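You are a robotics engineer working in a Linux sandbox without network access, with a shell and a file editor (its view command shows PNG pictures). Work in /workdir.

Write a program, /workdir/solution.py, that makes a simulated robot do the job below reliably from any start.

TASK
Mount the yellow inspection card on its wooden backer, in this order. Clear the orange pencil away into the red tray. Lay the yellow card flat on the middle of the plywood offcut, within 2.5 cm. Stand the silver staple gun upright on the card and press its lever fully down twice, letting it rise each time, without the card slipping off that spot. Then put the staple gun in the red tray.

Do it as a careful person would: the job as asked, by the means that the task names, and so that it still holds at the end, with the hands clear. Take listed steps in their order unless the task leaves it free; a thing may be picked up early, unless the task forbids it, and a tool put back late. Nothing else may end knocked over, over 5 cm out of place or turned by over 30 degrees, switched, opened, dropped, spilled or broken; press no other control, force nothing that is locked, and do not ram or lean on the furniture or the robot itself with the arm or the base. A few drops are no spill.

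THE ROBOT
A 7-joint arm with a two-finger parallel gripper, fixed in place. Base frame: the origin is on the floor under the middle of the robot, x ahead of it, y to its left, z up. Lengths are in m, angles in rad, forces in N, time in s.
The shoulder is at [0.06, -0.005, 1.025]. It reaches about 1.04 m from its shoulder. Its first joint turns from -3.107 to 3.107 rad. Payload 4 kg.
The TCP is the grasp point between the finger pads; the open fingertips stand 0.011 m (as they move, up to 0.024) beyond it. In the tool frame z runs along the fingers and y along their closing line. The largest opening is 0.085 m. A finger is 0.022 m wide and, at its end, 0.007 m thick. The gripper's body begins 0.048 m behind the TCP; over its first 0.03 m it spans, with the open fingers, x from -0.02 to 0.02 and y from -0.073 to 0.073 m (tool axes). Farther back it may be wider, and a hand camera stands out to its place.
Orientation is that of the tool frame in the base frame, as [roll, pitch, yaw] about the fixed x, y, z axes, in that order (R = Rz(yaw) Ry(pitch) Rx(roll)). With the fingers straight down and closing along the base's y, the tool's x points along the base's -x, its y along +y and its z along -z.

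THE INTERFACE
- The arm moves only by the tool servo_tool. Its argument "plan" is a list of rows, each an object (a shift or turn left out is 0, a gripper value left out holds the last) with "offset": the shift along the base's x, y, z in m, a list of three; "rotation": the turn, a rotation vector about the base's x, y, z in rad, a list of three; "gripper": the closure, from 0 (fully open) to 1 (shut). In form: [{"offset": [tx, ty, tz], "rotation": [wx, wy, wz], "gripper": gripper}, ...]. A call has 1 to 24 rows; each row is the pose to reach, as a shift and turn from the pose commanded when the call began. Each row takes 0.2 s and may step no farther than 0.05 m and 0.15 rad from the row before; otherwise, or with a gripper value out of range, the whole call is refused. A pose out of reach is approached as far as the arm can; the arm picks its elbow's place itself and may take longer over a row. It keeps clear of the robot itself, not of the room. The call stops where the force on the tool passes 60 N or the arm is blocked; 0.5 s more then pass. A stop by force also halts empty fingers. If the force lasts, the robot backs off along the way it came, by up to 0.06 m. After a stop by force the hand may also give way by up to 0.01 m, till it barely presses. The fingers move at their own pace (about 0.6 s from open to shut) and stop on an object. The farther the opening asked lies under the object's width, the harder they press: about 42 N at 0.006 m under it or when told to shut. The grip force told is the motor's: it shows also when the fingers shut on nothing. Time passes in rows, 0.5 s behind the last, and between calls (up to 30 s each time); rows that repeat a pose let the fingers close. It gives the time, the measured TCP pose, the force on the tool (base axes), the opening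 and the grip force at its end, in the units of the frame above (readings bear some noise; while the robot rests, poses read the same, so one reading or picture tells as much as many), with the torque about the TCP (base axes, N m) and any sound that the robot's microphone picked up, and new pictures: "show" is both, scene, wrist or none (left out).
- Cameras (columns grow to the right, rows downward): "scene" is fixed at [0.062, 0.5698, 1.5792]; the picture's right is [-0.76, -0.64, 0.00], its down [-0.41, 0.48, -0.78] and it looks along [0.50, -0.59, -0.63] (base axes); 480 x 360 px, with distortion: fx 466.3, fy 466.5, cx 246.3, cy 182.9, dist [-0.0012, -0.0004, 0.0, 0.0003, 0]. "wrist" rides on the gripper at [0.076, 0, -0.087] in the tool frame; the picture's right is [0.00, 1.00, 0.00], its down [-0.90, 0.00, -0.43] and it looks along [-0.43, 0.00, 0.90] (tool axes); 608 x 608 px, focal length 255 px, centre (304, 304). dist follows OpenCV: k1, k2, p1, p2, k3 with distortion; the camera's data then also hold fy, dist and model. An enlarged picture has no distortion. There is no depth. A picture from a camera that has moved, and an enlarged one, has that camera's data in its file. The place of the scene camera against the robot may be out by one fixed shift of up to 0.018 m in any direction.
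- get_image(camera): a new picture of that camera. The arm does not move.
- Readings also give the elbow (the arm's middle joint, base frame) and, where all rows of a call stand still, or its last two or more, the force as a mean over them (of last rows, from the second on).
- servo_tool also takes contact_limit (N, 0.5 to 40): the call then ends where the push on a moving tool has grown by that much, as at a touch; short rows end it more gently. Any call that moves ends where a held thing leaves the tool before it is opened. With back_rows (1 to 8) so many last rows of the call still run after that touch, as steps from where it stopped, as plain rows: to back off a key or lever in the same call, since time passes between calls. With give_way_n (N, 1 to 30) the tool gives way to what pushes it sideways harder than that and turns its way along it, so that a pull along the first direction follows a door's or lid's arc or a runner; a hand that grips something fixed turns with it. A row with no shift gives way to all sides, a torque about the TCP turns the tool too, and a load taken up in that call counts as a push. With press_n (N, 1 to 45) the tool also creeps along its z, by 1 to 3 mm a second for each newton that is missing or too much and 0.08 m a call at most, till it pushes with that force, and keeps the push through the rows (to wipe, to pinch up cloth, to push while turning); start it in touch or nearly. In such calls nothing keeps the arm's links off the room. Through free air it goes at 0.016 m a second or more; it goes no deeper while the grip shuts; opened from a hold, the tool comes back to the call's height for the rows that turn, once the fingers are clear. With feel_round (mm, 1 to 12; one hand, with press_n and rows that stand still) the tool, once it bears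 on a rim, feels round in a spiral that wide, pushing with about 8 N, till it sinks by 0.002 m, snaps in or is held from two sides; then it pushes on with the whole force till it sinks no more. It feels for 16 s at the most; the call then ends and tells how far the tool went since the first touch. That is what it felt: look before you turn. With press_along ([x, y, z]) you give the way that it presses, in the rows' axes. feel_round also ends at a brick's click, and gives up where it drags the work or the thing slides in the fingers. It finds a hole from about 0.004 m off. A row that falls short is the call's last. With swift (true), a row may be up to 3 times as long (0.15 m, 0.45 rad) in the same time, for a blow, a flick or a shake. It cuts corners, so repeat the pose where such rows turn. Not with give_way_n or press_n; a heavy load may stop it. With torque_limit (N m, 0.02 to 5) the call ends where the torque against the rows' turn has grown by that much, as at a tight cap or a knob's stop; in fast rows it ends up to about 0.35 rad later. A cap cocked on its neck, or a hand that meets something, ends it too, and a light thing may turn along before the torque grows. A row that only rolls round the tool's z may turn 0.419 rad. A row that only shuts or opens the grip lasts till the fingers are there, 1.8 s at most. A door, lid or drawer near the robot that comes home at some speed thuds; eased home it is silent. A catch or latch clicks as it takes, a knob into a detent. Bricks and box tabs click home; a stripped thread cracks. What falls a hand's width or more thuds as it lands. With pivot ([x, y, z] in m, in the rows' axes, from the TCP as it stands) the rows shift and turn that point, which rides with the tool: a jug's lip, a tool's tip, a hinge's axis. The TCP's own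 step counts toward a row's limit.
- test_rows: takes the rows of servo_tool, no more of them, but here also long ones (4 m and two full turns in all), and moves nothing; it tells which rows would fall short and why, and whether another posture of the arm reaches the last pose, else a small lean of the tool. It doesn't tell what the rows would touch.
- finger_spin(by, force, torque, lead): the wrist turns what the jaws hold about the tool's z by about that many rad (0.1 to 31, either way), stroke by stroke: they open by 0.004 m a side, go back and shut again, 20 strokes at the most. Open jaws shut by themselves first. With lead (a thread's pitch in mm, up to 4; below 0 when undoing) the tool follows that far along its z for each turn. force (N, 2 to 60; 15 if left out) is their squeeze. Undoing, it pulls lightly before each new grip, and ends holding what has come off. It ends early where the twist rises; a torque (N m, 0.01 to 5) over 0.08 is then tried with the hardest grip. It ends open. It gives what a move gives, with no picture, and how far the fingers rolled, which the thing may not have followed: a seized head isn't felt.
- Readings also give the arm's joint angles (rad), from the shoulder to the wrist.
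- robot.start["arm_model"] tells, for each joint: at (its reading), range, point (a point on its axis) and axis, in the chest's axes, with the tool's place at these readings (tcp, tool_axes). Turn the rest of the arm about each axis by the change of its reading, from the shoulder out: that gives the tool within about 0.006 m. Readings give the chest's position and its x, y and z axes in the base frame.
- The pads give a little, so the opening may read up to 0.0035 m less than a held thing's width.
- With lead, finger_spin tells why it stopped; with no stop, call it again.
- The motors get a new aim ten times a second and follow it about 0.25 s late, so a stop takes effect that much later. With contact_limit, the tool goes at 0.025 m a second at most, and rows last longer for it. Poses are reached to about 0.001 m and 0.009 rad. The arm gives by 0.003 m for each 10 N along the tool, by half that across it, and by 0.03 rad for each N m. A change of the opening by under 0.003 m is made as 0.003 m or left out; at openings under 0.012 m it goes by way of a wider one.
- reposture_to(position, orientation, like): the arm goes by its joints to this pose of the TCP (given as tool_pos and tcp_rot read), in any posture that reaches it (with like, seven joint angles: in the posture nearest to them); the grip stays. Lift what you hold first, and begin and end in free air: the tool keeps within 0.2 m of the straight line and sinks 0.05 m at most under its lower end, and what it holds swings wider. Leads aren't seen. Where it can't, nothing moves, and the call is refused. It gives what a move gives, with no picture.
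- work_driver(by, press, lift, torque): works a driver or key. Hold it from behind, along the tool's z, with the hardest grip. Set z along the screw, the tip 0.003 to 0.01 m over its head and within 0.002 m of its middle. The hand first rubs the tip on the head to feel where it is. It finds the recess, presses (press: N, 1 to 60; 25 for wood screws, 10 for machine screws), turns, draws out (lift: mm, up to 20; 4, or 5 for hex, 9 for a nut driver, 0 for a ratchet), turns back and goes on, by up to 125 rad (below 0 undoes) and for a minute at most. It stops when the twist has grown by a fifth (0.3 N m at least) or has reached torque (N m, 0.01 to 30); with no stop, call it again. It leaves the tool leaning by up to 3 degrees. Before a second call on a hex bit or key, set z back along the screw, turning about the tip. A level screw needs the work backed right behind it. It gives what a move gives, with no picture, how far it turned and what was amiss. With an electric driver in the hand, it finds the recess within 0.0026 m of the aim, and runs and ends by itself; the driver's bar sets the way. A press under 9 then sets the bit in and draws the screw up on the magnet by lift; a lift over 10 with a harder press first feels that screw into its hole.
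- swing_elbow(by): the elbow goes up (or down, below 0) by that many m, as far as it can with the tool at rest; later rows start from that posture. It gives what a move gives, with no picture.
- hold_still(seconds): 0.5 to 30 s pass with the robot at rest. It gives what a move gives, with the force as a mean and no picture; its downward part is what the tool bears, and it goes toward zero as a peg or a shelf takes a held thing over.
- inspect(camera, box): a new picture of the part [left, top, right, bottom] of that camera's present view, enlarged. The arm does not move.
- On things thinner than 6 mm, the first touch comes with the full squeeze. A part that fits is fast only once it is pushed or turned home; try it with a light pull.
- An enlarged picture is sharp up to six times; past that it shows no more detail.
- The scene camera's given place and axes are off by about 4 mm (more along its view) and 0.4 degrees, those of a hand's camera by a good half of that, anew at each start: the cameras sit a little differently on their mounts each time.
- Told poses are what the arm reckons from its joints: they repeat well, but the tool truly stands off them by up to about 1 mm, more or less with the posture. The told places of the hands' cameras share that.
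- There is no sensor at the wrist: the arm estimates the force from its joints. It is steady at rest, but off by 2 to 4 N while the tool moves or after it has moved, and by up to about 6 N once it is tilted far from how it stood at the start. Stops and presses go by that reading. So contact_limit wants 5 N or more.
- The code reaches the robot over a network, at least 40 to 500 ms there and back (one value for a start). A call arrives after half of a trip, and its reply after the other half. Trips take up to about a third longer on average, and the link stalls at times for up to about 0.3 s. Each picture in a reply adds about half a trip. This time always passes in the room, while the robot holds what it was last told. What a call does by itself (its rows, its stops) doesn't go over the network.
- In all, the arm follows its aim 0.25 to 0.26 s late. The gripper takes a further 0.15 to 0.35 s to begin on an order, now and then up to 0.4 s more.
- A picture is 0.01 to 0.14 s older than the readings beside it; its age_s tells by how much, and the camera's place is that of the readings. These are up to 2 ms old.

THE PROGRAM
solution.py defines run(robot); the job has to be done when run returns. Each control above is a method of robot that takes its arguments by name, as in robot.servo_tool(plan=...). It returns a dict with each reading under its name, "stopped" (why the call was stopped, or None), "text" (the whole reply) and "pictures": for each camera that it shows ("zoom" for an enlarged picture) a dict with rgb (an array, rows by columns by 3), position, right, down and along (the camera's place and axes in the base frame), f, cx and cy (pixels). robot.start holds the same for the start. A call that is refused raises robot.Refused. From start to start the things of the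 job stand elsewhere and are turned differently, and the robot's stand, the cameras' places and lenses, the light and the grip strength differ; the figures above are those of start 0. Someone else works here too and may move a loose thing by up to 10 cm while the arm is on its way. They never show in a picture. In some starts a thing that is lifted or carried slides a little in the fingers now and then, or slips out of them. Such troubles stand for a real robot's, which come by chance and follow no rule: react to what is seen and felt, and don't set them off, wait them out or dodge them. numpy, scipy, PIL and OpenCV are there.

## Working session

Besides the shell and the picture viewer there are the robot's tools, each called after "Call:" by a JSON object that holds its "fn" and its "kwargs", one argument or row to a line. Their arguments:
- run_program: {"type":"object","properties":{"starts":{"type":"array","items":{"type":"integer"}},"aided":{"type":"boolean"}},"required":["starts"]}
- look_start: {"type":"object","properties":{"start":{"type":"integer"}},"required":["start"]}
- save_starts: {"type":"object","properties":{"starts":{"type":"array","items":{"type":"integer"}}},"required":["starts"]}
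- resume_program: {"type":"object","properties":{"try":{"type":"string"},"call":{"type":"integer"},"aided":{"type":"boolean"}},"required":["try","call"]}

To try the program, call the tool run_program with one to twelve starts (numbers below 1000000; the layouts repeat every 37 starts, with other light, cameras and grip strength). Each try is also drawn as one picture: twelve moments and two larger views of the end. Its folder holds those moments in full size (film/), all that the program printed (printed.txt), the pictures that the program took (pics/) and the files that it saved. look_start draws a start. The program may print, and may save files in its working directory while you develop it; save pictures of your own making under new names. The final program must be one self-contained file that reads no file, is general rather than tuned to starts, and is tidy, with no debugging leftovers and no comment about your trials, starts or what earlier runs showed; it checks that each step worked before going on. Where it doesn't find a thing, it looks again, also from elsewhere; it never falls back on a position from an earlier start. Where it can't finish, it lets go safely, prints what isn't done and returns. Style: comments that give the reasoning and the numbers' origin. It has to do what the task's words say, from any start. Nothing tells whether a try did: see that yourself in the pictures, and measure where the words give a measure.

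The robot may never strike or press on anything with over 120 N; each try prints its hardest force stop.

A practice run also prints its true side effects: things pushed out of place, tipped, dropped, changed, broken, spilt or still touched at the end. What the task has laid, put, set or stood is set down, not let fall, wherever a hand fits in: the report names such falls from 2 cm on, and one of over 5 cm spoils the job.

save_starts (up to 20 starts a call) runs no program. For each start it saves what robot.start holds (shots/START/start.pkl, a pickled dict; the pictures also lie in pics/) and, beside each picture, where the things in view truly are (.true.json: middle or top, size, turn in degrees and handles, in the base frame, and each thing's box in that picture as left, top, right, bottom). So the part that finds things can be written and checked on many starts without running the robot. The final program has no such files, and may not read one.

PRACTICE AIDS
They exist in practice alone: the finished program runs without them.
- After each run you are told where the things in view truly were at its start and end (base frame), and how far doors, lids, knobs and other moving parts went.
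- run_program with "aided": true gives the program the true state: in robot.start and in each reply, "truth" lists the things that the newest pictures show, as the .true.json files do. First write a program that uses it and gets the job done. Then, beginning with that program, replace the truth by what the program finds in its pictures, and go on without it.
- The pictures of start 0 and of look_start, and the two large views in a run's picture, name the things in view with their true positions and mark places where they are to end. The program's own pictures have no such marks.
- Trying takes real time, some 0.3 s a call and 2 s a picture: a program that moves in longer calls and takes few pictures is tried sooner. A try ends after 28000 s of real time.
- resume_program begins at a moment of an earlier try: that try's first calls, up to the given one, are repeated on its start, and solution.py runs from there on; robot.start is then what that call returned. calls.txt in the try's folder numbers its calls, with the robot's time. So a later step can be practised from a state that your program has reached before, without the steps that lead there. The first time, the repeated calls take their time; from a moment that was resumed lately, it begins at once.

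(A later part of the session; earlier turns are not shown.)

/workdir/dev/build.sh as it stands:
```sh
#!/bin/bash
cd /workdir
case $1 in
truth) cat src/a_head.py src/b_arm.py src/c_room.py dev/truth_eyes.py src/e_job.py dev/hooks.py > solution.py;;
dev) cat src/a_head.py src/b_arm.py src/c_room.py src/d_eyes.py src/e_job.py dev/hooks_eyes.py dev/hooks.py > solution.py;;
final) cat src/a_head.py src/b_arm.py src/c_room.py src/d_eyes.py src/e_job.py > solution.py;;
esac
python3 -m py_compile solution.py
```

Call:
{"fn": "run_program", "kwargs": {
  "starts": [7041,7032,7037,7066],
  "aided": true
}}

```text
start 7041: the program ran to its end; ended at 496 s after 272 calls; force stops 0; side effects: none; picture: runs/043_start7041/film.png
truly, at the start (base frame, m): carpenter pencil middle [0.42, -0.031, 0.902], turned -90.0 degrees; punch list tray top [0.517, 0.296, 0.884], turned 175.0 degrees; inspection placard middle [0.729, -0.147, 0.881], turned 0.0 degrees; plywood offcut middle [0.42, -0.019, 0.889], turned -112.0 degrees; staple gun middle [0.612, -0.079, 0.93], turned -81.0 degrees; staple gun lever middle [0.61, -0.069, 1.003], turned to -0.0 degrees (shut 0.0, open 17.0)
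truly, at the end (base frame, m): carpenter pencil middle [0.526, 0.264, 0.888], turned -5.0 degrees; punch list tray top [0.517, 0.296, 0.884], turned 175.0 degrees; inspection placard middle [0.43, -0.017, 0.899], turned 54.0 degrees; plywood offcut middle [0.422, -0.019, 0.889], turned -112.0 degrees; staple gun middle [0.51, 0.306, 0.934], turned 175.0 degrees; staple gun lever middle [0.52, 0.305, 1.007], turned to -0.0 degrees (shut 0.0, open 17.0); impact driver direction switch middle [0.744, 0.049, 1.126], turned to 0.0 degrees (shut 0.0, open 50.0); impact driver middle [0.748, 0.07, 1.028], turned 80.0 degrees; punch list tray middle [0.517, 0.296, 0.91], turned 175.0 degrees; impact driver trigger middle [0.756, 0.116, 1.029], slid to -0.0 (shut 0.0, open 0.008); impact driver chuck middle [0.759, 0.134, 1.088], turned to -0.0 degrees (shut 0.0, open 360.0); battery pack middle [0.75, 0.083, 0.909], turned 80.0 degrees
truly, parts that move: staple gun lever turns from 0 (shut) to 17 (open) degrees: -0 at the start, -0 to 17 on the way, -0 at the end; impact driver direction switch turns from 0 (shut) to 50 (open) degrees: 0 at the start, 0 to 0 on the way, 0 at the end; impact driver chuck turns from 0 (shut) to 360 (open) degrees: -0 at the start, -0 to -0 on the way, -0 at the end; impact driver trigger slides from 0 (shut) to 8 (open) mm: -0 at the start, -0 to -0 on the way, -0 at the end; cordless drill chuck turns from 0 (shut) to 360 (open) degrees: 0 at the start, 0 to 0 on the way, 0 at the end; cordless drill direction switch turns from 0 (shut) to 50 (open) degrees: -0 at the start, -0 to -0 on the way, -0 at the end; battery pack release button turns from 0 (shut) to 14 (open) degrees: -0 at the start, -0 to -0 on the way, -0 at the end; cordless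 drill trigger slides from 0 (shut) to 8 (open) mm: -0 at the start, -0 to -0 on the way, -0 at the end
Setback: the jaws shut to 0 mm, which is not the card. Looking again.
Done.

start 7032: the program ran to its end; ended at 374 s after 210 calls; force stops 0; side effects: none; picture: runs/043_start7032/film.png
truly, at the start (base frame, m): carpenter pencil middle [0.42, 0.019, 0.902], turned -90.0 degrees; punch list tray top [0.497, 0.301, 0.884], turned -3.0 degrees; inspection placard middle [0.605, -0.083, 0.881], turned 0.0 degrees; plywood offcut middle [0.42, 0.031, 0.889], turned -112.0 degrees; staple gun middle [0.59, 0.08, 0.93], turned -90.0 degrees; staple gun lever middle [0.59, 0.09, 1.003], turned to -0.0 degrees (shut 0.0, open 17.0)
truly, at the end (base frame, m): carpenter pencil middle [0.51, 0.325, 0.888], turned -3.0 degrees; punch list tray top [0.497, 0.301, 0.884], turned -3.0 degrees; inspection placard middle [0.424, 0.029, 0.899], turned 62.0 degrees; plywood offcut middle [0.422, 0.031, 0.889], turned -112.0 degrees; staple gun middle [0.493, 0.268, 0.934], turned -3.0 degrees; staple gun lever middle [0.483, 0.269, 1.007], turned to -0.0 degrees (shut 0.0, open 17.0); punch list tray middle [0.497, 0.301, 0.91], turned -3.0 degrees; impact driver direction switch middle [0.744, 0.099, 1.126], turned to 0.0 degrees (shut 0.0, open 50.0); impact driver middle [0.748, 0.12, 1.028], turned 80.0 degrees; impact driver trigger middle [0.756, 0.166, 1.029], slid to -0.0 (shut 0.0, open 0.008); impact driver chuck middle [0.759, 0.184, 1.088], turned to -0.0 degrees (shut 0.0, open 360.0); battery pack middle [0.75, 0.133, 0.909], turned 80.0 degrees
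truly, parts that move: staple gun lever turns from 0 (shut) to 17 (open) degrees: -0 at the start, -0 to 17 on the way, -0 at the end; impact driver direction switch turns from 0 (shut) to 50 (open) degrees: 0 at the start, 0 to 0 on the way, 0 at the end; impact driver chuck turns from 0 (shut) to 360 (open) degrees: -0 at the start, -0 to -0 on the way, -0 at the end; impact driver trigger slides from 0 (shut) to 8 (open) mm: -0 at the start, -0 to -0 on the way, -0 at the end; cordless drill chuck turns from 0 (shut) to 360 (open) degrees: 0 at the start, 0 to 0 on the way, 0 at the end; cordless drill direction switch turns from 0 (shut) to 50 (open) degrees: -0 at the start, -0 to -0 on the way, -0 at the end; battery pack release button turns from 0 (shut) to 14 (open) degrees: -0 at the start, -0 to -0 on the way, -0 at the end; cordless drill trigger slides from 0 (shut) to 8 (open) mm: -0 at the start, -0 to -0 on the way, -0 at the end
Done.

start 7037: the program ran to its end; ended at 443 s after 225 calls; force stops 0; side effects: none; picture: runs/043_start7037/film.png
truly, at the start (base frame, m): carpenter pencil middle [0.42, 0.019, 0.902], turned -90.0 degrees; punch list tray top [0.455, 0.315, 0.884], turned -149.0 degrees; inspection placard middle [0.787, -0.112, 0.881], turned 0.0 degrees; plywood offcut middle [0.42, 0.031, 0.889], turned -112.0 degrees; staple gun middle [0.581, -0.064, 0.93], turned -102.0 degrees; staple gun lever middle [0.583, -0.054, 1.003], turned to -0.0 degrees (shut 0.0, open 17.0)
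truly, at the end (base frame, m): carpenter pencil middle [0.482, 0.296, 0.888], turned 31.0 degrees; punch list tray top [0.455, 0.315, 0.884], turned -149.0 degrees; inspection placard middle [0.422, 0.03, 0.899], turned 46.0 degrees; plywood offcut middle [0.422, 0.031, 0.889], turned -113.0 degrees; staple gun middle [0.446, 0.333, 0.934], turned -149.0 degrees; staple gun lever middle [0.454, 0.338, 1.007], turned to -0.0 degrees (shut 0.0, open 17.0); punch list tray middle [0.455, 0.315, 0.91], turned -149.0 degrees; impact driver direction switch middle [0.744, 0.099, 1.126], turned to 0.0 degrees (shut 0.0, open 50.0); impact driver middle [0.748, 0.12, 1.028], turned 80.0 degrees; impact driver trigger middle [0.756, 0.166, 1.029], slid to -0.0 (shut 0.0, open 0.008); impact driver chuck middle [0.759, 0.184, 1.088], turned to -0.0 degrees (shut 0.0, open 360.0)
truly, parts that move: staple gun lever turns from 0 (shut) to 17 (open) degrees: -0 at the start, -0 to 17 on the way, -0 at the end; impact driver direction switch turns from 0 (shut) to 50 (open) degrees: 0 at the start, 0 to 0 on the way, 0 at the end; impact driver chuck turns from 0 (shut) to 360 (open) degrees: -0 at the start, -0 to -0 on the way, -0 at the end; impact driver trigger slides from 0 (shut) to 8 (open) mm: -0 at the start, -0 to -0 on the way, -0 at the end; cordless drill chuck turns from 0 (shut) to 360 (open) degrees: 0 at the start, 0 to 0 on the way, 0 at the end; cordless drill direction switch turns from 0 (shut) to 50 (open) degrees: -0 at the start, -0 to -0 on the way, -0 at the end; battery pack release button turns from 0 (shut) to 14 (open) degrees: -0 at the start, -0 to -0 on the way, -0 at the end; cordless drill trigger slides from 0 (shut) to 8 (open) mm: -0 at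 the start, -0 to -0 on the way, -0 at the end
Done.

start 7066: the program ran to its end; ended at 422 s after 235 calls; force stops 0; side effects: none; picture: runs/043_start7066/film.png
truly, at the start (base frame, m): carpenter pencil middle [0.42, -0.081, 0.902], turned -90.0 degrees; inspection placard middle [0.635, -0.194, 0.881], turned 0.0 degrees; plywood offcut middle [0.42, -0.069, 0.889], turned -112.0 degrees; staple gun middle [0.617, -0.039, 0.93], turned -120.0 degrees; staple gun lever middle [0.622, -0.03, 1.003], turned to -0.0 degrees (shut 0.0, open 17.0); impact driver direction switch middle [0.744, -0.001, 1.126], turned to 0.0 degrees (shut 0.0, open 50.0)
truly, at the end (base frame, m): carpenter pencil middle [0.787, 0.25, 0.888], turned 175.0 degrees; inspection placard middle [0.423, -0.07, 0.899], turned 46.0 degrees; plywood offcut middle [0.422, -0.069, 0.889], turned -113.0 degrees; staple gun middle [0.778, 0.199, 0.934], turned 175.0 degrees; staple gun lever middle [0.788, 0.198, 1.007], turned to -0.0 degrees (shut 0.0, open 17.0); impact driver direction switch middle [0.744, -0.001, 1.126], turned to 0.0 degrees (shut 0.0, open 50.0); impact driver middle [0.748, 0.02, 1.028], turned 80.0 degrees; impact driver chuck middle [0.759, 0.084, 1.088], turned to -0.0 degrees (shut 0.0, open 360.0); battery pack middle [0.75, 0.033, 0.909], turned 80.0 degrees
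truly, parts that move: staple gun lever turns from 0 (shut) to 17 (open) degrees: -0 at the start, -0 to 17 on the way, -0 at the end; impact driver direction switch turns from 0 (shut) to 50 (open) degrees: 0 at the start, 0 to 0 on the way, 0 at the end; impact driver chuck turns from 0 (shut) to 360 (open) degrees: -0 at the start, -0 to -0 on the way, -0 at the end; impact driver trigger slides from 0 (shut) to 8 (open) mm: -0 at the start, -0 to -0 on the way, -0 at the end; cordless drill chuck turns from 0 (shut) to 360 (open) degrees: 0 at the start, 0 to 0 on the way, 0 at the end; cordless drill direction switch turns from 0 (shut) to 50 (open) degrees: -0 at the start, -0 to -0 on the way, -0 at the end; battery pack release button turns from 0 (shut) to 14 (open) degrees: -0 at the start, -0 to -0 on the way, -0 at the end; cordless drill trigger slides from 0 (shut) to 8 (open) mm: -0 at the start, -0 to -0 on the way, -0 at the end
Done.
```

```bash
cd /workdir; for d in runs/043_*; do echo $d; grep -E "STEP.*gun|true|set down dz|PRINT" $d/log.txt | awk '/STEP|PRINT|set down/{print; next} {match($0,/tilt [0-9]+/); printf "%s ", substr($0,RSTART+5,RLENGTH-5)}'; grep "hold gun" $d/log.txt | grep -o "w [0-9.]* grip [0-9.]*" | awk '{print $2}' | uniq | tr '\n' ' '; grep -m1 -o "grip [0-9.]*" $d/log.txt; done; sed -n '/STEP slide_card/,/STEP stand_gun/p' runs/043_start7041/log.txt | cut -c1-190
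```

```text
runs/043_start7032
set down dz -0.0001 w 0.014
STEP stand_gun_on_card t 209.3
1 1 1 2 2 2 2 set down dz 0.0008 w 0.034
STEP put_gun_away t 316.6
1 1 1 1 1 1 1 0 1 0 set down dz 0.0004 w 0.034
PRINT Done.
0.034 grip 18.2
runs/043_start7037
set down dz 0.0001 w 0.014
STEP stand_gun_on_card t 262.5
0 0 0 0 0 0 0 0 set down dz -0.0 w 0.0343
STEP put_gun_away t 376.1
0 1 0 0 0 0 0 0 0 set down dz 0.0013 w 0.0339
PRINT Done.
0.0343 0.0339 grip 23.7
runs/043_start7041
set down dz 0.0 w 0.0141
PRINT Setback: the jaws shut to 0 mm, which is not the card. Looking again.
STEP stand_gun_on_card t 311.1
0 0 0 1 1 0 0 set down dz 0.0001 w 0.0339
STEP put_gun_away t 416.2
0 0 0 0 0 0 0 0 0 1 1 0 0 0 0 1 1 1 0 0 set down dz 0.0009 w 0.0345
PRINT Done.
0.0339 0.0348 0.0345 grip 18.2
runs/043_start7066
set down dz -0.023 w 0.0141
STEP stand_gun_on_card t 243.5
0 0 0 0 0 0 0 0 set down dz -0.0004 w 0.0344
STEP put_gun_away t 352.9
1 1 1 1 0 1 1 1 1 1 0 0 set down dz 0.0008 w 0.0353
PRINT Done.
0.0344 0.0353 grip 18.4
STEP slide_card_to_edge t 104.0
route [ 0.7636 -0.1337  1.0004] cost 0.0 gap 0.0402 n 8 cpu 0.0
snap 13 t 111.2 slide_card_to_edge/drag_card/hover_over ('card',) w 0.0852
   edge 1 0.012 shift 0 turn 0.0 [ 0.7324 -0.2003  0.881 ]
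   card ok [ 0.731  -0.1488  0.881 ] 0 share 0.94 n 102 doubt 0.8 moved 1 err [ 2.  -1.8  1. ] 0.3 tilt 0 edge 51
route [ 0.7642 -0.1343  1.0004] cost 0.0 gap 0.0398 n 4 cpu 0.0
feel [ 0.7648 -0.134   1.0003] -> [ 0.7642 -0.1343  0.9354] got [ 0.7643 -0.1343  0.9359] False F [-0.1  0.   0.5] w 0.0 q [-0.06  0.86  0.31  0.94 -0.28  1.07  0.14]
t 126.7 [ 0.765  -0.1339  0.9097] F [-0.8  2.8  2.7] w 0.0 stopped in row 7: the force on the tool changed by as much as was aske []
t 128.7 [ 0.7645 -0.1345  0.9096] F [0.2 1.3 1.3] w 0.0 stopped in row 7: the force on the tool changed by as much as was aske []
feel [ 0.7643 -0.1343  0.9359] -> [ 0.7642 -0.1343  0.8954] got [ 0.7645 -0.1345  0.9096] True F [0.2 1.3 1.3] w 0.0 q [-0.07  0.88  0.3   1.   -0.29  0.99  0.16]
snap 14 t 128.7 slide_card_to_edge/drag_card/touch_card ('card',) w 0.0
   card ok [ 0.7319 -0.1488  0.881 ] 0 share 0.86 n 34 doubt 1.2 moved 1 err [ 1.9 -1.8  1. ] 0.3 tilt 0 edge 51
felt card z 0.8802 top 0.8812
route [ 0.6684 -0.1652  1.087 ] cost 0.0 gap 0.06 n 8 cpu 0.0
snap 15 t 141.0 locate ('card',) w 0.0852
   edge 1 0.012 shift 1 turn -0.1 [ 0.7324 -0.2013  0.8812]
   card ok [ 0.7308 -0.1825  0.8812] 0 share 0.94 n 106 doubt 0.8 moved 2 err [ 1.8 -1.5  1.2] 0.4 tilt 0 edge 19
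route [ 0.3614 -0.0515  1.087 ] cost 0.0 gap 0.0613 n 20 cpu 0.0
snap 16 t 150.0 locate ('plywood',) w 0.0852
   plywood ok [ 0.4218 -0.0191  0.8812] 68 share 0.93 n 114 doubt 0.9 moved 3 err [-0.6  1.8  1.2] 0.1 tilt 0
route [ 0.6663 -0.1649  1.087 ] cost 0.0 gap 0.0606 n 20 cpu 0.0
snap 17 t 156.9 locate ('card',) w 0.0852
   edge 1 0.012 shift -1 turn 0.2 [ 0.7324 -0.2003  0.8812]
   card ok [ 0.7312 -0.1823  0.8812] 0 share 0.94 n 106 doubt 0.8 moved 0 err [ 2.2 -1.3  1.2] 0.4 tilt 0 edge 18
STEP move_card t 156.9
route [ 0.7066 -0.2931  0.9347] cost 0.0 gap 0.0447 n 41 cpu 0.1
feel [ 0.7061 -0.2579  0.8851] -> [ 0.7308 -0.2331  0.8847] got [ 0.7306 -0.2332  0.8848] False F [-0.1  0.6 -2.5] w 0.03 q [-0.79  1.39 -0.01  0.94 -1.55  1.58 -2.39]
PRINT Setback: the jaws shut to 0 mm, which is not the card. Looking again.
blocked [ 0.684  -0.1348  1.087 ]
route [ 0.6666 -0.1647  1.087 ] cost 0.0 gap 0.0475 n 42 cpu 0.2
snap 18 t 203.5 locate ('card',) w 0.0852
   edge 1 0.012 shift 0 turn 0.0 [ 0.7324 -0.2003  0.8812]
   card ok [ 0.7576 -0.1412  0.8812] 0 share 0.95 n 107 doubt 0.9 moved 49 !! err [ 0.6 -1.2  1.2] 0.3 tilt 0 edge 59
STEP slide_card_to_edge t 203.5
route [ 0.7608 -0.1268  1.0006] cost 0.0 gap 0.0367 n 8 cpu 0.0
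snap 19 t 209.4 slide_card_to_edge/drag_card/hover_over ('card',) w 0.0852
   edge 1 0.012 shift 0 turn -0.1 [ 0.7324 -0.2003  0.8812]
   card ok [ 0.7585 -0.1416  0.8812] 0 share 0.95 n 106 doubt 0.7 moved 1 err [ 1.5 -1.6  1.2] 0.1 tilt 0 edge 58
route [ 0.7618 -0.1272  1.0006] cost 0.0 gap 0.0365 n 4 cpu 0.0
feel [ 0.7618 -0.1278  1.0004] -> [ 0.7618 -0.1272  0.9356] got [ 0.762  -0.1269  0.9357] False F [-1.1  2.4  0. ] w 0.0 q [-0.06  0.85  0.29  0.96 -0.27  1.06  0.14]
t 224.6 [ 0.7619 -0.1274  0.9097] F [-1.1  2.9  3.2] w 0.0 stopped in row 6: the force on the tool changed by as much as was aske []
t 226.4 [ 0.762  -0.1273  0.9097] F [-0.2  1.7  1.7] w 0.0 stopped in row 6: the force on the tool changed by as much as was aske []
feel [ 0.762  -0.1269  0.9357] -> [ 0.7618 -0.1272  0.8956] got [ 0.762  -0.1273  0.9097] True F [-0.2  1.7  1.7] w 0.0 q [-0.06  0.87  0.28  1.01 -0.27  0.99  0.15]
snap 20 t 226.4 slide_card_to_edge/drag_card/touch_card ('card',) w 0.0
   card ok [ 0.759  -0.1413  0.8812] 0 share 0.90 n 46 doubt 0.9 moved 1 err [ 2.  -1.3  1.2] 0.2 tilt 0 edge 59
felt card z 0.8803 top 0.8813
route [ 0.6956 -0.164   1.0422] cost 0.0 gap 0.0503 n 4 cpu 0.0
snap 21 t 238.1 locate ('card',) w 0.0849
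   edge 1 0.012 shift 0 turn 0.0 [ 0.7324 -0.2003  0.8813]
   card ok [ 0.7584 -0.1822  0.8813] 0 share 0.94 n 106 doubt 0.7 moved 3 err [ 1.4 -1.2  1.3] 0.1 tilt 0 edge 18
route [ 0.3622 -0.0495  1.0872] cost 0.0 gap 0.025 n 20 cpu 0.0
snap 22 t 247.6 locate ('plywood',) w 0.0849
   plywood ok [ 0.4219 -0.0191  0.8813] 68 share 0.93 n 114 doubt 0.9 moved 0 err [-0.6  1.8  1.3] 0.1 tilt 0
route [ 0.6936 -0.1653  1.0422] cost 0.0 gap 0.025 n 20 cpu 0.1
snap 23 t 254.6 locate ('card',) w 0.0849
   edge 1 0.012 shift 0 turn 0.0 [ 0.7324 -0.2003  0.8813]
   card ok [ 0.7584 -0.1821  0.8813] 0 share 0.94 n 106 doubt 0.7 moved 0 err [ 1.4 -1.1  1.3] 0.2 tilt 0 edge 18
STEP move_card t 254.6
route [ 0.7338 -0.2928  0.9348] cost 0.0 gap 0.0467 n 43 cpu 0.2
feel [ 0.7333 -0.2581  0.8854] -> [ 0.758  -0.2328  0.8848] got [ 0.7581 -0.2322  0.8841] False F [-2.6  0.5 -3.3] w 0.03 q [-0.8   1.45 -0.13  0.8  -1.46  1.5  -2.46]
route [ 0.4744 -0.0516  0.9739] cost 0.0 gap 0.0253 n 32 cpu 0.2
route [0.4819 0.0272 1.1052] cost 0.0 gap 0.0615 n 12 cpu 0.0
snap 24 t 307.3 locate ('card', 'plywood') w 0.0852
   plywood ok [ 0.4182 -0.0188  0.8813] 68 share 0.90 n 73 doubt 1.0 moved 4 err [ 0.5 -1.7  1.3] 0.1 tilt 0
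   card ok [ 0.4267 -0.0176  0.8993] 55 share 0.93 n 105 doubt 0.9 moved 20 !! err [-0.4  1.3  1.3] -0.0 tilt 0 edge 185
route [ 0.5903 -0.0188  1.1472] cost 0.0 gap 0.0489 n 8 cpu 0.0
snap 25 t 311.1 locate ('gun',) w 0.0852
   gun ok [ 0.6117 -0.0808  0.8813] 279 share 0.92 n 115 doubt 0.8 moved 3 err [ 1.8 -0.6  1.3] 0.3 tilt 0
STEP stand_gun_on_card t 311.1
```

```bash
cd /workdir
dev/build.sh dev; cat dev/summ3.py | head -40
```

```text
import sys,glob,re
for r in sorted(glob.glob(f'runs/{sys.argv[1]}_start*')):
    L=open(r+'/log.txt').read().split('\n'); out=[]
    ab=dict(move_pencil='P',check_edge='E',slide_card_to_edge='e',centre_card='c',move_card='C',stand_gun_on_card='G',stand_gun_aside='A',press_lever='l',put_gun_away='T')
    print(r,''.join(ab[l.split()[1]] for l in L if l.startswith('STEP')),'min gap',min([float(l.split('gap')[1].split()[0]) for l in L if l.startswith('route')]+[1]))
    sn=""; n=0
    for l in L:
        if l.startswith('snap'): sn=' '.join(l.split()[1:5])
        if '!!' in l or 'MISS' in l or 'NOTICED' in l or ('PRINT' in l and 'Done.' not in l) or (l.startswith('t ') and 'changed by as much' not in l and 'None' not in l and not re.search(r"w [\d.]+ +\['heard[^']*'\]$",l)) or 'reposture False' in l:
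            if 'carry' in sn and 'card MISS' in l or re.search(r'card ok.*moved (1\d|2[0-2]) !!',l): continue
            n+=1
            if n<12: print('   ',sn,'|',l.strip()[:170])
```

Call:
{"fn": "run_program", "kwargs": {
  "starts": [7107,7109,7112,7137,7138,7118,7133,7140,7105,7119]
}}

```text
start 7107: the program ran to its end; ended at 367 s after 186 calls; force stops 0; side effects: none; picture: runs/044_start7107/film.png
truly, at the start (base frame, m): carpenter pencil middle [0.42, -0.031, 0.902], turned -90.0 degrees; punch list tray top [0.504, 0.24, 0.884], turned 7.0 degrees; inspection placard middle [0.659, -0.142, 0.881], turned 0.0 degrees; plywood offcut middle [0.42, -0.019, 0.889], turned -112.0 degrees; staple gun middle [0.628, 0.005, 0.93], turned 66.0 degrees; staple gun lever middle [0.624, -0.004, 1.003], turned to -0.0 degrees (shut 0.0, open 17.0); punch list tray middle [0.504, 0.24, 0.91], turned 7.0 degrees; impact driver direction switch middle [0.744, 0.049, 1.126], turned to 0.0 degrees (shut 0.0, open 50.0); impact driver chuck middle [0.759, 0.134, 1.088], turned to -0.0 degrees (shut 0.0, open 360.0)
truly, at the end (base frame, m): carpenter pencil middle [0.49, 0.266, 0.888], turned -174.0 degrees; punch list tray top [0.504, 0.24, 0.884], turned 7.0 degrees; inspection placard middle [0.43, -0.016, 0.899], turned 47.0 degrees; plywood offcut middle [0.422, -0.019, 0.889], turned -112.0 degrees; staple gun middle [0.508, 0.21, 0.934], turned 6.0 degrees; staple gun lever middle [0.498, 0.209, 1.007], turned to -0.0 degrees (shut 0.0, open 17.0); punch list tray middle [0.504, 0.24, 0.91], turned 7.0 degrees; impact driver direction switch middle [0.744, 0.049, 1.126], turned to 0.0 degrees (shut 0.0, open 50.0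); impact driver middle [0.748, 0.07, 1.028], turned 80.0 degrees; impact driver trigger middle [0.756, 0.116, 1.029], slid to -0.0 (shut 0.0, open 0.008); impact driver chuck middle [0.759, 0.134, 1.088], turned to -0.0 degrees (shut 0.0, open 360.0); battery pack middle [0.75, 0.083, 0.909], turned 80.0 degrees
truly, parts that move: staple gun lever turns from 0 (shut) to 17 (open) degrees: -0 at the start, -0 to 17 on the way, -0 at the end; impact driver direction switch turns from 0 (shut) to 50 (open) degrees: 0 at the start, 0 to 0 on the way, 0 at the end; impact driver chuck turns from 0 (shut) to 360 (open) degrees: -0 at the start, -0 to -0 on the way, -0 at the end; impact driver trigger slides from 0 (shut) to 8 (open) mm: -0 at the start, -0 to -0 on the way, -0 at the end; cordless drill chuck turns from 0 (shut) to 360 (open) degrees: 0 at the start, 0 to 0 on the way, 0 at the end; cordless drill direction switch turns from 0 (shut) to 50 (open) degrees: -0 at the start, -0 to -0 on the way, -0 at the end; battery pack release button turns from 0 (shut) to 14 (open) degrees: -0 at the start, -0 to -0 on the way, -0 at the end; cordless drill trigger slides from 0 (shut) to 8 (open) mm: -0 at the start, -0 to -0 on the way, -0 at the end
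Done.

start 7109: the program ran to its end; ended at 476 s after 232 calls; force stops 0; side effects: none; picture: runs/044_start7109/film.png
truly, at the start (base frame, m): carpenter pencil middle [0.42, -0.031, 0.902], turned -90.0 degrees; punch list tray top [0.479, 0.289, 0.884], turned 7.0 degrees; inspection placard middle [0.651, -0.15, 0.881], turned 0.0 degrees; plywood offcut middle [0.42, -0.019, 0.889], turned -112.0 degrees; staple gun middle [0.64, 0.065, 0.93], turned 83.0 degrees; staple gun lever middle [0.639, 0.055, 1.003], turned to -0.0 degrees (shut 0.0, open 17.0); impact driver direction switch middle [0.744, 0.049, 1.126], turned to 0.0 degrees (shut 0.0, open 50.0)
truly, at the end (base frame, m): carpenter pencil middle [0.495, 0.26, 0.888], turned 8.0 degrees; inspection placard middle [0.429, -0.018, 0.899], turned 54.0 degrees; plywood offcut middle [0.422, -0.019, 0.889], turned -112.0 degrees; staple gun middle [0.464, 0.307, 0.934], turned -173.0 degrees; staple gun lever middle [0.474, 0.308, 1.007], turned to -0.0 degrees (shut 0.0, open 17.0); impact driver direction switch middle [0.744, 0.049, 1.126], turned to 0.0 degrees (shut 0.0, open 50.0); impact driver middle [0.748, 0.07, 1.028], turned 80.0 degrees; punch list tray middle [0.479, 0.289, 0.91], turned 7.0 degrees; impact driver trigger middle [0.756, 0.116, 1.029], slid to -0.0 (shut 0.0, open 0.008); impact driver chuck middle [0.759, 0.134, 1.088], turned to -0.0 degrees (shut 0.0, open 360.0); battery pack middle [0.75, 0.083, 0.909], turned 80.0 degrees
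truly, parts that move: staple gun lever turns from 0 (shut) to 17 (open) degrees: -0 at the start, -0 to 17 on the way, -0 at the end; impact driver direction switch turns from 0 (shut) to 50 (open) degrees: 0 at the start, 0 to 0 on the way, 0 at the end; impact driver chuck turns from 0 (shut) to 360 (open) degrees: -0 at the start, -0 to -0 on the way, -0 at the end; impact driver trigger slides from 0 (shut) to 8 (open) mm: -0 at the start, -0 to -0 on the way, -0 at the end; cordless drill chuck turns from 0 (shut) to 360 (open) degrees: 0 at the start, 0 to 0 on the way, 0 at the end; cordless drill direction switch turns from 0 (shut) to 50 (open) degrees: -0 at the start, -0 to -0 on the way, -0 at the end; battery pack release button turns from 0 (shut) to 14 (open) degrees: -0 at the start, -0 to -0 on the way, -0 at the end; cordless drill trigger slides from 0 (shut) to 8 (open) mm: -0 at the start, -0 to -0 on the way, -0 at the end
Setback: the jaws shut to 0 mm, which is not the card. Looking again.
Done.

start 7112: the program ran to its end; ended at 454 s after 208 calls; force stops 0; side effects: none; picture: runs/044_start7112/film.png
truly, at the start (base frame, m): carpenter pencil middle [0.42, -0.031, 0.902], turned -90.0 degrees; punch list tray top [0.466, 0.281, 0.884], turned -7.0 degrees; inspection placard middle [0.643, -0.164, 0.881], turned 0.0 degrees; plywood offcut middle [0.42, -0.019, 0.889], turned -112.0 degrees; staple gun middle [0.633, 0.037, 0.93], turned 92.0 degrees; staple gun lever middle [0.633, 0.027, 1.003], turned to -0.0 degrees (shut 0.0, open 17.0); punch list tray middle [0.466, 0.281, 0.91], turned -7.0 degrees; pipe wrench middle [0.495, 0.619, 1.095], turned -32.0 degrees; impact driver chuck middle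 [0.759, 0.134, 1.088], turned to -0.0 degrees (shut 0.0, open 360.0); impact driver direction switch middle [0.744, 0.049, 1.126], turned to 0.0 degrees (shut 0.0, open 50.0)
truly, at the end (base frame, m): carpenter pencil middle [0.481, 0.312, 0.888], turned -7.0 degrees; punch list tray top [0.466, 0.281, 0.884], turned -7.0 degrees; inspection placard middle [0.428, -0.015, 0.899], turned 54.0 degrees; plywood offcut middle [0.423, -0.019, 0.889], turned -112.0 degrees; staple gun middle [0.464, 0.264, 0.934], turned 173.0 degrees; staple gun lever middle [0.474, 0.263, 1.007], turned to -0.0 degrees (shut 0.0, open 17.0); impact driver direction switch middle [0.744, 0.049, 1.126], turned to 0.0 degrees (shut 0.0, open 50.0); impact driver middle [0.748, 0.07, 1.028], turned 80.0 degrees; punch list tray middle [0.466, 0.281, 0.91], turned -7.0 degrees; impact driver trigger middle [0.756, 0.116, 1.029], slid to -0.0 (shut 0.0, open 0.008); impact driver chuck middle [0.759, 0.134, 1.088], turned to -0.0 degrees (shut 0.0, open 360.0); battery pack middle [0.75, 0.083, 0.909], turned 80.0 degrees
truly, parts that move: staple gun lever turns from 0 (shut) to 17 (open) degrees: -0 at the start, -0 to 17 on the way, -0 at the end; impact driver chuck turns from 0 (shut) to 360 (open) degrees: -0 at the start, -0 to -0 on the way, -0 at the end; impact driver direction switch turns from 0 (shut) to 50 (open) degrees: 0 at the start, 0 to 0 on the way, 0 at the end; impact driver trigger slides from 0 (shut) to 8 (open) mm: -0 at the start, -0 to -0 on the way, -0 at the end; cordless drill chuck turns from 0 (shut) to 360 (open) degrees: 0 at the start, 0 to 0 on the way, 0 at the end; cordless drill direction switch turns from 0 (shut) to 50 (open) degrees: -0 at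 the start, -0 to -0 on the way, -0 at the end; cordless drill trigger slides from 0 (shut) to 8 (open) mm: -0 at the start, -0 to -0 on the way, -0 at the end; battery pack release button turns from 0 (shut) to 14 (open) degrees: -0 at the start, -0 to -0 on the way, -0 at the end
Done.

start 7137: the program ran to its end; ended at 451 s after 198 calls; force stops 0; side effects: none; picture: runs/044_start7137/film.png
truly, at the start (base frame, m): carpenter pencil middle [0.42, 0.019, 0.902], turned -90.0 degrees; punch list tray top [0.59, 0.3, 0.884], turned 0.0 degrees; inspection placard middle [0.667, -0.106, 0.881], turned 0.0 degrees; plywood offcut middle [0.42, 0.031, 0.889], turned -112.0 degrees; staple gun middle [0.629, 0.087, 0.93], turned 73.0 degrees; staple gun lever middle [0.626, 0.077, 1.003], turned to -0.0 degrees (shut 0.0, open 17.0)
truly, at the end (base frame, m): carpenter pencil middle [0.603, 0.33, 0.888], turned 0.0 degrees; punch list tray top [0.59, 0.3, 0.884], turned 0.0 degrees; inspection placard middle [0.433, 0.033, 0.899], turned 46.0 degrees; plywood offcut middle [0.423, 0.032, 0.889], turned -112.0 degrees; staple gun middle [0.593, 0.269, 0.934], turned -180.0 degrees; staple gun lever middle [0.603, 0.269, 1.007], turned to -0.0 degrees (shut 0.0, open 17.0); impact driver direction switch middle [0.744, 0.099, 1.126], turned to 0.0 degrees (shut 0.0, open 50.0); punch list tray middle [0.59, 0.3, 0.91], turned 0.0 degrees; impact driver middle [0.748, 0.12, 1.028], turned 80.0 degrees; impact driver trigger middle [0.756, 0.166, 1.029], slid to -0.0 (shut 0.0, open 0.008); impact driver chuck middle [0.759, 0.184, 1.088], turned to -0.0 degrees (shut 0.0, open 360.0); battery pack middle [0.75, 0.133, 0.909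], turned 80.0 degrees; battery pack release button middle [0.76, 0.192, 0.921], turned to -0.0 degrees (shut 0.0, open 14.0)
truly, parts that move: staple gun lever turns from 0 (shut) to 17 (open) degrees: -0 at the start, -0 to 17 on the way, -0 at the end; impact driver direction switch turns from 0 (shut) to 50 (open) degrees: 0 at the start, 0 to 0 on the way, 0 at the end; impact driver chuck turns from 0 (shut) to 360 (open) degrees: -0 at the start, -0 to -0 on the way, -0 at the end; impact driver trigger slides from 0 (shut) to 8 (open) mm: -0 at the start, -0 to -0 on the way, -0 at the end; cordless drill chuck turns from 0 (shut) to 360 (open) degrees: 0 at the start, 0 to 0 on the way, 0 at the end; cordless drill direction switch turns from 0 (shut) to 50 (open) degrees: -0 at the start, -0 to -0 on the way, -0 at the end; battery pack release button turns from 0 (shut) to 14 (open) degrees: -0 at the start, -0 to -0 on the way, -0 at the end; cordless drill trigger slides from 0 (shut) to 8 (open) mm: -0 at the start, -0 to -0 on the way, -0 at the end
Done.

start 7138: the program ran to its end; ended at 509 s after 227 calls; force stops 0; side effects: none; picture: runs/044_start7138/film.png
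truly, at the start (base frame, m): carpenter pencil middle [0.42, -0.031, 0.902], turned -90.0 degrees; punch list tray top [0.59, 0.25, 0.884], turned 0.0 degrees; inspection placard middle [0.773, -0.143, 0.881], turned 0.0 degrees; plywood offcut middle [0.42, -0.019, 0.889], turned -112.0 degrees; staple gun middle [0.641, -0.06, 0.93], turned 1.0 degrees; staple gun lever middle [0.631, -0.06, 1.003], turned to -0.0 degrees (shut 0.0, open 17.0); impact driver direction switch middle [0.744, 0.049, 1.126], turned to 0.0 degrees (shut 0.0, open 50.0); impact driver middle [0.748, 0.07, 1.028], turned 80.0 degrees
truly, at the end (base frame, m): punch list tray top [0.59, 0.25, 0.884], turned 0.0 degrees; inspection placard middle [0.425, -0.02, 0.899], turned 54.0 degrees; plywood offcut middle [0.423, -0.019, 0.889], turned -112.0 degrees; staple gun middle [0.591, 0.219, 0.934], turned -180.0 degrees; staple gun lever middle [0.601, 0.219, 1.007], turned to -0.0 degrees (shut 0.0, open 17.0); impact driver direction switch middle [0.744, 0.049, 1.126], turned to 0.0 degrees (shut 0.0, open 50.0); impact driver middle [0.748, 0.07, 1.028], turned 80.0 degrees; impact driver chuck middle [0.759, 0.134, 1.088], turned to -0.0 degrees (shut 0.0, open 360.0); punch list tray middle [0.59, 0.25, 0.91], turned 0.0 degrees; battery pack middle [0.75, 0.083, 0.909], turned 80.0 degrees
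truly, parts that move: staple gun lever turns from 0 (shut) to 17 (open) degrees: -0 at the start, -0 to 17 on the way, -0 at the end; impact driver direction switch turns from 0 (shut) to 50 (open) degrees: 0 at the start, 0 to 0 on the way, 0 at the end; impact driver chuck turns from 0 (shut) to 360 (open) degrees: -0 at the start, -0 to -0 on the way, -0 at the end; cordless drill chuck turns from 0 (shut) to 360 (open) degrees: 0 at the start, 0 to 0 on the way, 0 at the end; impact driver trigger slides from 0 (shut) to 8 (open) mm: -0 at the start, -0 to -0 on the way, -0 at the end; cordless drill direction switch turns from 0 (shut) to 50 (open) degrees: -0 at the start, -0 to -0 on the way, -0 at the end; battery pack release button turns from 0 (shut) to 14 (open) degrees: -0 at the start, -0 to -0 on the way, -0 at the end; cordless drill trigger slides from 0 (shut) to 8 (open) mm: -0 at the start, -0 to -0 on the way, -0 at the end
Done.

start 7118: the program ran to its end; ended at 456 s after 227 calls; force stops 0; side effects: none; picture: runs/044_start7118/film.png
truly, at the start (base frame, m): carpenter pencil middle [0.42, 0.019, 0.902], turned -90.0 degrees; punch list tray top [0.721, 0.343, 0.884], turned -174.0 degrees; inspection placard middle [0.619, -0.102, 0.881], turned 0.0 degrees; plywood offcut middle [0.42, 0.031, 0.889], turned -112.0 degrees; staple gun middle [0.585, 0.06, 0.93], turned 74.0 degrees; staple gun lever middle [0.582, 0.05, 1.003], turned to -0.0 degrees (shut 0.0, open 17.0)
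truly, at the end (base frame, m): carpenter pencil middle [0.738, 0.313, 0.888], turned 6.0 degrees; inspection placard middle [0.423, 0.033, 0.899], turned 47.0 degrees; plywood offcut middle [0.423, 0.032, 0.889], turned -112.0 degrees; staple gun middle [0.716, 0.355, 0.934], turned -176.0 degrees; staple gun lever middle [0.726, 0.355, 1.007], turned to -0.0 degrees (shut 0.0, open 17.0); impact driver direction switch middle [0.744, 0.099, 1.126], turned to 0.0 degrees (shut 0.0, open 50.0); impact driver middle [0.748, 0.12, 1.028], turned 80.0 degrees; impact driver trigger middle [0.756, 0.166, 1.029], slid to -0.0 (shut 0.0, open 0.008); impact driver chuck middle [0.759, 0.184, 1.088], turned to -0.0 degrees (shut 0.0, open 360.0); battery pack middle [0.75, 0.133, 0.909], turned 80.0 degrees; cordless drill chuck middle [0.822, 0.121, 1.088], turned to 0.0 degrees (shut 0.0, open 360.0); cordless drill middle [0.852, 0.038, 1.028], turned 110.0 degrees; cordless drill direction switch middle [0.86, 0.017, 1.126], turned to -0.0 degrees (shut 0.0, open 50.0); battery pack release button middle [0.76, 0.192, 0.921], turned to -0.0 degrees (shut 0.0, open 14.0); end cabinet top drawer middle [0.64, 0.025, 0.714], slid to 0.0 (shut 0.0, open 0.4)
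truly, parts that move: staple gun lever turns from 0 (shut) to 17 (open) degrees: -0 at the start, -0 to 17 on the way, -0 at the end; impact driver direction switch turns from 0 (shut) to 50 (open) degrees: 0 at the start, 0 to 0 on the way, 0 at the end; impact driver chuck turns from 0 (shut) to 360 (open) degrees: -0 at the start, -0 to -0 on the way, -0 at the end; impact driver trigger slides from 0 (shut) to 8 (open) mm: -0 at the start, -0 to -0 on the way, -0 at the end; cordless drill chuck turns from 0 (shut) to 360 (open) degrees: 0 at the start, 0 to 0 on the way, 0 at the end; cordless drill direction switch turns from 0 (shut) to 50 (open) degrees: -0 at the start, -0 to -0 on the way, -0 at the end; battery pack release button turns from 0 (shut) to 14 (open) degrees: -0 at the start, -0 to -0 on the way, -0 at the end; cordless drill trigger slides from 0 (shut) to 8 (open) mm: -0 at the start, -0 to -0 on the way, -0 at the end
Done.

start 7133: the program ran to its end; ended at 424 s after 208 calls; force stops 0; side effects: none; picture: runs/044_start7133/film.png
truly, at the start (base frame, m): carpenter pencil middle [0.42, -0.031, 0.902], turned -90.0 degrees; punch list tray top [0.712, 0.278, 0.884], turned -3.0 degrees; inspection placard middle [0.82, -0.162, 0.881], turned 0.0 degrees; plywood offcut middle [0.42, -0.019, 0.889], turned -112.0 degrees; staple gun middle [0.603, -0.073, 0.93], turned -95.0 degrees; staple gun lever middle [0.604, -0.063, 1.003], turned to -0.0 degrees (shut 0.0, open 17.0)
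truly, at the end (base frame, m): carpenter pencil middle [0.699, 0.25, 0.888], turned 177.0 degrees; inspection placard middle [0.428, -0.018, 0.899], turned 54.0 degrees; plywood offcut middle [0.422, -0.019, 0.889], turned -112.0 degrees; staple gun middle [0.725, 0.289, 0.934], turned 177.0 degrees; staple gun lever middle [0.735, 0.289, 1.007], turned to -0.0 degrees (shut 0.0, open 17.0); impact driver direction switch middle [0.744, 0.049, 1.126], turned to 0.0 degrees (shut 0.0, open 50.0); impact driver middle [0.748, 0.07, 1.028], turned 80.0 degrees; impact driver trigger middle [0.756, 0.116, 1.029], slid to -0.0 (shut 0.0, open 0.008); impact driver chuck middle [0.759, 0.134, 1.088], turned to -0.0 degrees (shut 0.0, open 360.0); battery pack middle [0.75, 0.083, 0.909], turned 80.0 degrees; battery pack release button middle [0.76, 0.142, 0.921], turned to -0.0 degrees (shut 0.0, open 14.0); cordless drill chuck middle [0.822, 0.071, 1.088], turned to 0.0 degrees (shut 0.0, open 360.0)
truly, parts that move: staple gun lever turns from 0 (shut) to 17 (open) degrees: -0 at the start, -0 to 17 on the way, -0 at the end; impact driver direction switch turns from 0 (shut) to 50 (open) degrees: 0 at the start, 0 to 0 on the way, 0 at the end; impact driver chuck turns from 0 (shut) to 360 (open) degrees: -0 at the start, -0 to -0 on the way, -0 at the end; impact driver trigger slides from 0 (shut) to 8 (open) mm: -0 at the start, -0 to -0 on the way, -0 at the end; cordless drill chuck turns from 0 (shut) to 360 (open) degrees: 0 at the start, 0 to 0 on the way, 0 at the end; cordless drill direction switch turns from 0 (shut) to 50 (open) degrees: -0 at the start, -0 to -0 on the way, -0 at the end; cordless drill trigger slides from 0 (shut) to 8 (open) mm: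 -0 at the start, -0 to -0 on the way, -0 at the end; battery pack release button turns from 0 (shut) to 14 (open) degrees: -0 at the start, -0 to -0 on the way, -0 at the end
Done.

start 7140: the program ran to its end; ended at 477 s after 202 calls; force stops 0; side effects: none; picture: runs/044_start7140/film.png
truly, at the start (base frame, m): carpenter pencil middle [0.42, -0.081, 0.902], turned -90.0 degrees; punch list tray top [0.791, 0.217, 0.884], turned 175.0 degrees; inspection placard middle [0.635, -0.194, 0.881], turned 0.0 degrees; plywood offcut middle [0.42, -0.069, 0.889], turned -112.0 degrees; staple gun middle [0.617, -0.039, 0.93], turned -120.0 degrees; staple gun lever middle [0.622, -0.03, 1.003], turned to -0.0 degrees (shut 0.0, open 17.0); impact driver chuck middle [0.759, 0.084, 1.088], turned to -0.0 degrees (shut 0.0, open 360.0); impact driver direction switch middle [0.744, -0.001, 1.126], turned to 0.0 degrees (shut 0.0, open 50.0); impact driver trigger middle [0.756, 0.066, 1.029], slid to -0.0 (shut 0.0, open 0.008); impact driver middle [0.748, 0.02, 1.028], turned 80.0 degrees; pipe wrench middle [0.495, 0.569, 1.095], turned -32.0 degrees; battery pack release button middle [0.76, 0.092, 0.921], turned to -0.0 degrees (shut 0.0, open 14.0); cordless drill chuck middle [0.822, 0.021, 1.088], turned to 0.0 degrees (shut 0.0, open 360.0); battery pack middle [0.75, 0.033, 0.909], turned 80.0 degrees
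truly, at the end (base frame, m): carpenter pencil middle [0.788, 0.249, 0.888], turned 175.0 degrees; punch list tray top [0.791, 0.217, 0.884], turned 175.0 degrees; inspection placard middle [0.43, -0.064, 0.899], turned 46.0 degrees; plywood offcut middle [0.422, -0.07, 0.889], turned -113.0 degrees; staple gun middle [0.779, 0.208, 0.934], turned 175.0 degrees; staple gun lever middle [0.789, 0.207, 1.007], turned to -0.0 degrees (shut 0.0, open 17.0); impact driver direction switch middle [0.744, -0.001, 1.126], turned to -0.0 degrees (shut 0.0, open 50.0); impact driver middle [0.748, 0.02, 1.028], turned 80.0 degrees; impact driver chuck middle [0.759, 0.084, 1.088], turned to 0.0 degrees (shut 0.0, open 360.0); battery pack middle [0.75, 0.033, 0.909], turned 80.0 degrees
truly, parts that move: staple gun lever turns from 0 (shut) to 17 (open) degrees: -0 at the start, -0 to 17 on the way, -0 at the end; impact driver chuck turns from 0 (shut) to 360 (open) degrees: -0 at the start, -0 to -0 on the way, 0 at the end; impact driver direction switch turns from 0 (shut) to 50 (open) degrees: 0 at the start, 0 to 0 on the way, -0 at the end; impact driver trigger slides from 0 (shut) to 8 (open) mm: -0 at the start, -0 to -0 on the way, -0 at the end; battery pack release button turns from 0 (shut) to 14 (open) degrees: -0 at the start, -0 to -0 on the way, -0 at the end; cordless drill chuck turns from 0 (shut) to 360 (open) degrees: 0 at the start, 0 to 0 on the way, 0 at the end; cordless drill direction switch turns from 0 (shut) to 50 (open) degrees: -0 at the start, -0 to -0 on the way, -0 at the end; cordless drill trigger slides from 0 (shut) to 8 (open) mm: -0 at the start, -0 to -0 on the way, -0 at the end
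Done.

start 7105: the program ran to its end; ended at 552 s after 258 calls; force stops 0; side effects: none; picture: runs/044_start7105/film.png
truly, at the start (base frame, m): carpenter pencil middle [0.469, 0.08, 0.902], turned 180.0 degrees; punch list tray top [0.797, -0.071, 0.884], turned 96.0 degrees; inspection placard middle [0.336, -0.408, 0.881], turned -90.0 degrees; plywood offcut middle [0.481, 0.08, 0.889], turned 158.0 degrees; staple gun middle [0.363, -0.104, 0.93], turned -33.0 degrees; staple gun lever middle [0.355, -0.099, 1.003], turned to -0.0 degrees (shut 0.0, open 17.0); cordless drill direction switch middle [0.467, -0.36, 1.126], turned to -0.0 degrees (shut 0.0, open 50.0); cordless drill middle [0.488, -0.352, 1.028], turned 20.0 degrees; impact driver direction switch middle [0.549, -0.244, 1.126], turned to 0.0 degrees (shut 0.0, open 50.0); cordless drill trigger middle [0.531, -0.337, 1.029], slid to -0.0 (shut 0.0, open 0.008); cordless drill chuck middle [0.571, -0.322, 1.088], turned to 0.0 degrees (shut 0.0, open 360.0); impact driver middle [0.57, -0.248, 1.028], turned -10.0 degrees; battery pack middle [0.499, -0.348, 0.909], turned 20.0 degrees; impact driver chuck middle [0.634, -0.259, 1.088], turned to -0.0 degrees (shut 0.0, open 360.0); impact driver trigger middle [0.616, -0.256, 1.029], slid to -0.0 (shut 0.0, open 0.008); battery pack middle [0.583, -0.25, 0.909], turned -10.0 degrees
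truly, at the end (base frame, m): carpenter pencil middle [0.771, -0.088, 0.888], turned -84.0 degrees; punch list tray top [0.797, -0.071, 0.884], turned 96.0 degrees; inspection placard middle [0.484, 0.079, 0.899], turned -22.0 degrees; plywood offcut middle [0.483, 0.08, 0.889], turned 158.0 degrees; staple gun middle [0.823, -0.052, 0.934], turned 100.0 degrees; staple gun lever middle [0.825, -0.061, 1.007], turned to -0.0 degrees (shut 0.0, open 17.0); impact driver direction switch middle [0.549, -0.244, 1.126], turned to 0.0 degrees (shut 0.0, open 50.0); impact driver middle [0.57, -0.248, 1.028], turned -10.0 degrees; impact driver trigger middle [0.616, -0.256, 1.029], slid to -0.0 (shut 0.0, open 0.008); impact driver chuck middle [0.634, -0.259, 1.088], turned to -0.0 degrees (shut 0.0, open 360.0); battery pack middle [0.583, -0.25, 0.909], turned -10.0 degrees; cordless drill chuck middle [0.571, -0.322, 1.088], turned to 0.0 degrees (shut 0.0, open 360.0); cordless drill middle [0.488, -0.352, 1.028], turned 20.0 degrees; cordless drill direction switch middle [0.467, -0.36, 1.126], turned to -0.0 degrees (shut 0.0, open 50.0); battery pack release button middle [0.642, -0.261, 0.921], turned to -0.0 degrees (shut 0.0, open 14.0); battery pack release button middle [0.556, -0.328, 0.921], turned to -0.0 degrees (shut 0.0, open 14.0)
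truly, parts that move: staple gun lever turns from 0 (shut) to 17 (open) degrees: -0 at the start, -0 to 17 on the way, -0 at the end; cordless drill direction switch turns from 0 (shut) to 50 (open) degrees: -0 at the start, -0 to -0 on the way, -0 at the end; impact driver direction switch turns from 0 (shut) to 50 (open) degrees: 0 at the start, 0 to 0 on the way, 0 at the end; cordless drill trigger slides from 0 (shut) to 8 (open) mm: -0 at the start, -0 to -0 on the way, -0 at the end; cordless drill chuck turns from 0 (shut) to 360 (open) degrees: 0 at the start, 0 to 0 on the way, 0 at the end; impact driver chuck turns from 0 (shut) to 360 (open) degrees: -0 at the start, -0 to -0 on the way, -0 at the end; impact driver trigger slides from 0 (shut) to 8 (open) mm: -0 at the start, -0 to -0 on the way, -0 at the end; battery pack release button turns from 0 (shut) to 14 (open) degrees: -0 at the start, -0 to -0 on the way, -0 at the end
Done.

start 7119: the program ran to its end; ended at 399 s after 202 calls; force stops 0; side effects: none; picture: runs/044_start7119/film.png
truly, at the start (base frame, m): carpenter pencil middle [0.42, -0.031, 0.902], turned -90.0 degrees; punch list tray top [0.612, 0.284, 0.884], turned 175.0 degrees; inspection placard middle [0.658, -0.152, 0.881], turned 0.0 degrees; plywood offcut middle [0.42, -0.019, 0.889], turned -112.0 degrees; staple gun middle [0.603, -0.002, 0.93], turned 63.0 degrees; staple gun lever middle [0.598, -0.011, 1.003], turned to -0.0 degrees (shut 0.0, open 17.0); impact driver direction switch middle [0.744, 0.049, 1.126], turned to 0.0 degrees (shut 0.0, open 50.0); impact driver chuck middle [0.759, 0.134, 1.088], turned to -0.0 degrees (shut 0.0, open 360.0); impact driver middle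 [0.748, 0.07, 1.028], turned 80.0 degrees; punch list tray middle [0.612, 0.284, 0.91], turned 175.0 degrees; impact driver trigger middle [0.756, 0.116, 1.029], slid to -0.0 (shut 0.0, open 0.008)
truly, at the end (base frame, m): carpenter pencil middle [0.621, 0.253, 0.888], turned -5.0 degrees; inspection placard middle [0.432, -0.018, 0.899], turned 54.0 degrees; plywood offcut middle [0.422, -0.019, 0.889], turned -112.0 degrees; staple gun middle [0.626, 0.295, 0.934], turned -6.0 degrees; staple gun lever middle [0.616, 0.296, 1.007], turned to -0.0 degrees (shut 0.0, open 17.0); impact driver direction switch middle [0.744, 0.049, 1.126], turned to 0.0 degrees (shut 0.0, open 50.0); impact driver middle [0.748, 0.07, 1.028], turned 80.0 degrees; impact driver trigger middle [0.756, 0.116, 1.029], slid to -0.0 (shut 0.0, open 0.008); impact driver chuck middle [0.759, 0.134, 1.088], turned to -0.0 degrees (shut 0.0, open 360.0); battery pack middle [0.75, 0.083, 0.909], turned 80.0 degrees
truly, parts that move: staple gun lever turns from 0 (shut) to 17 (open) degrees: -0 at the start, -0 to 17 on the way, -0 at the end; impact driver direction switch turns from 0 (shut) to 50 (open) degrees: 0 at the start, 0 to 0 on the way, 0 at the end; impact driver chuck turns from 0 (shut) to 360 (open) degrees: -0 at the start, -0 to -0 on the way, -0 at the end; impact driver trigger slides from 0 (shut) to 8 (open) mm: -0 at the start, -0 to -0 on the way, -0 at the end; cordless drill chuck turns from 0 (shut) to 360 (open) degrees: 0 at the start, 0 to 0 on the way, 0 at the end; cordless drill direction switch turns from 0 (shut) to 50 (open) degrees: -0 at the start, -0 to -0 on the way, -0 at the end; cordless drill trigger slides from 0 (shut) to 8 (open) mm: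 -0 at the start, -0 to -0 on the way, -0 at the end; battery pack release button turns from 0 (shut) to 14 (open) degrees: -0 at the start, -0 to -0 on the way, -0 at the end
Done.
```

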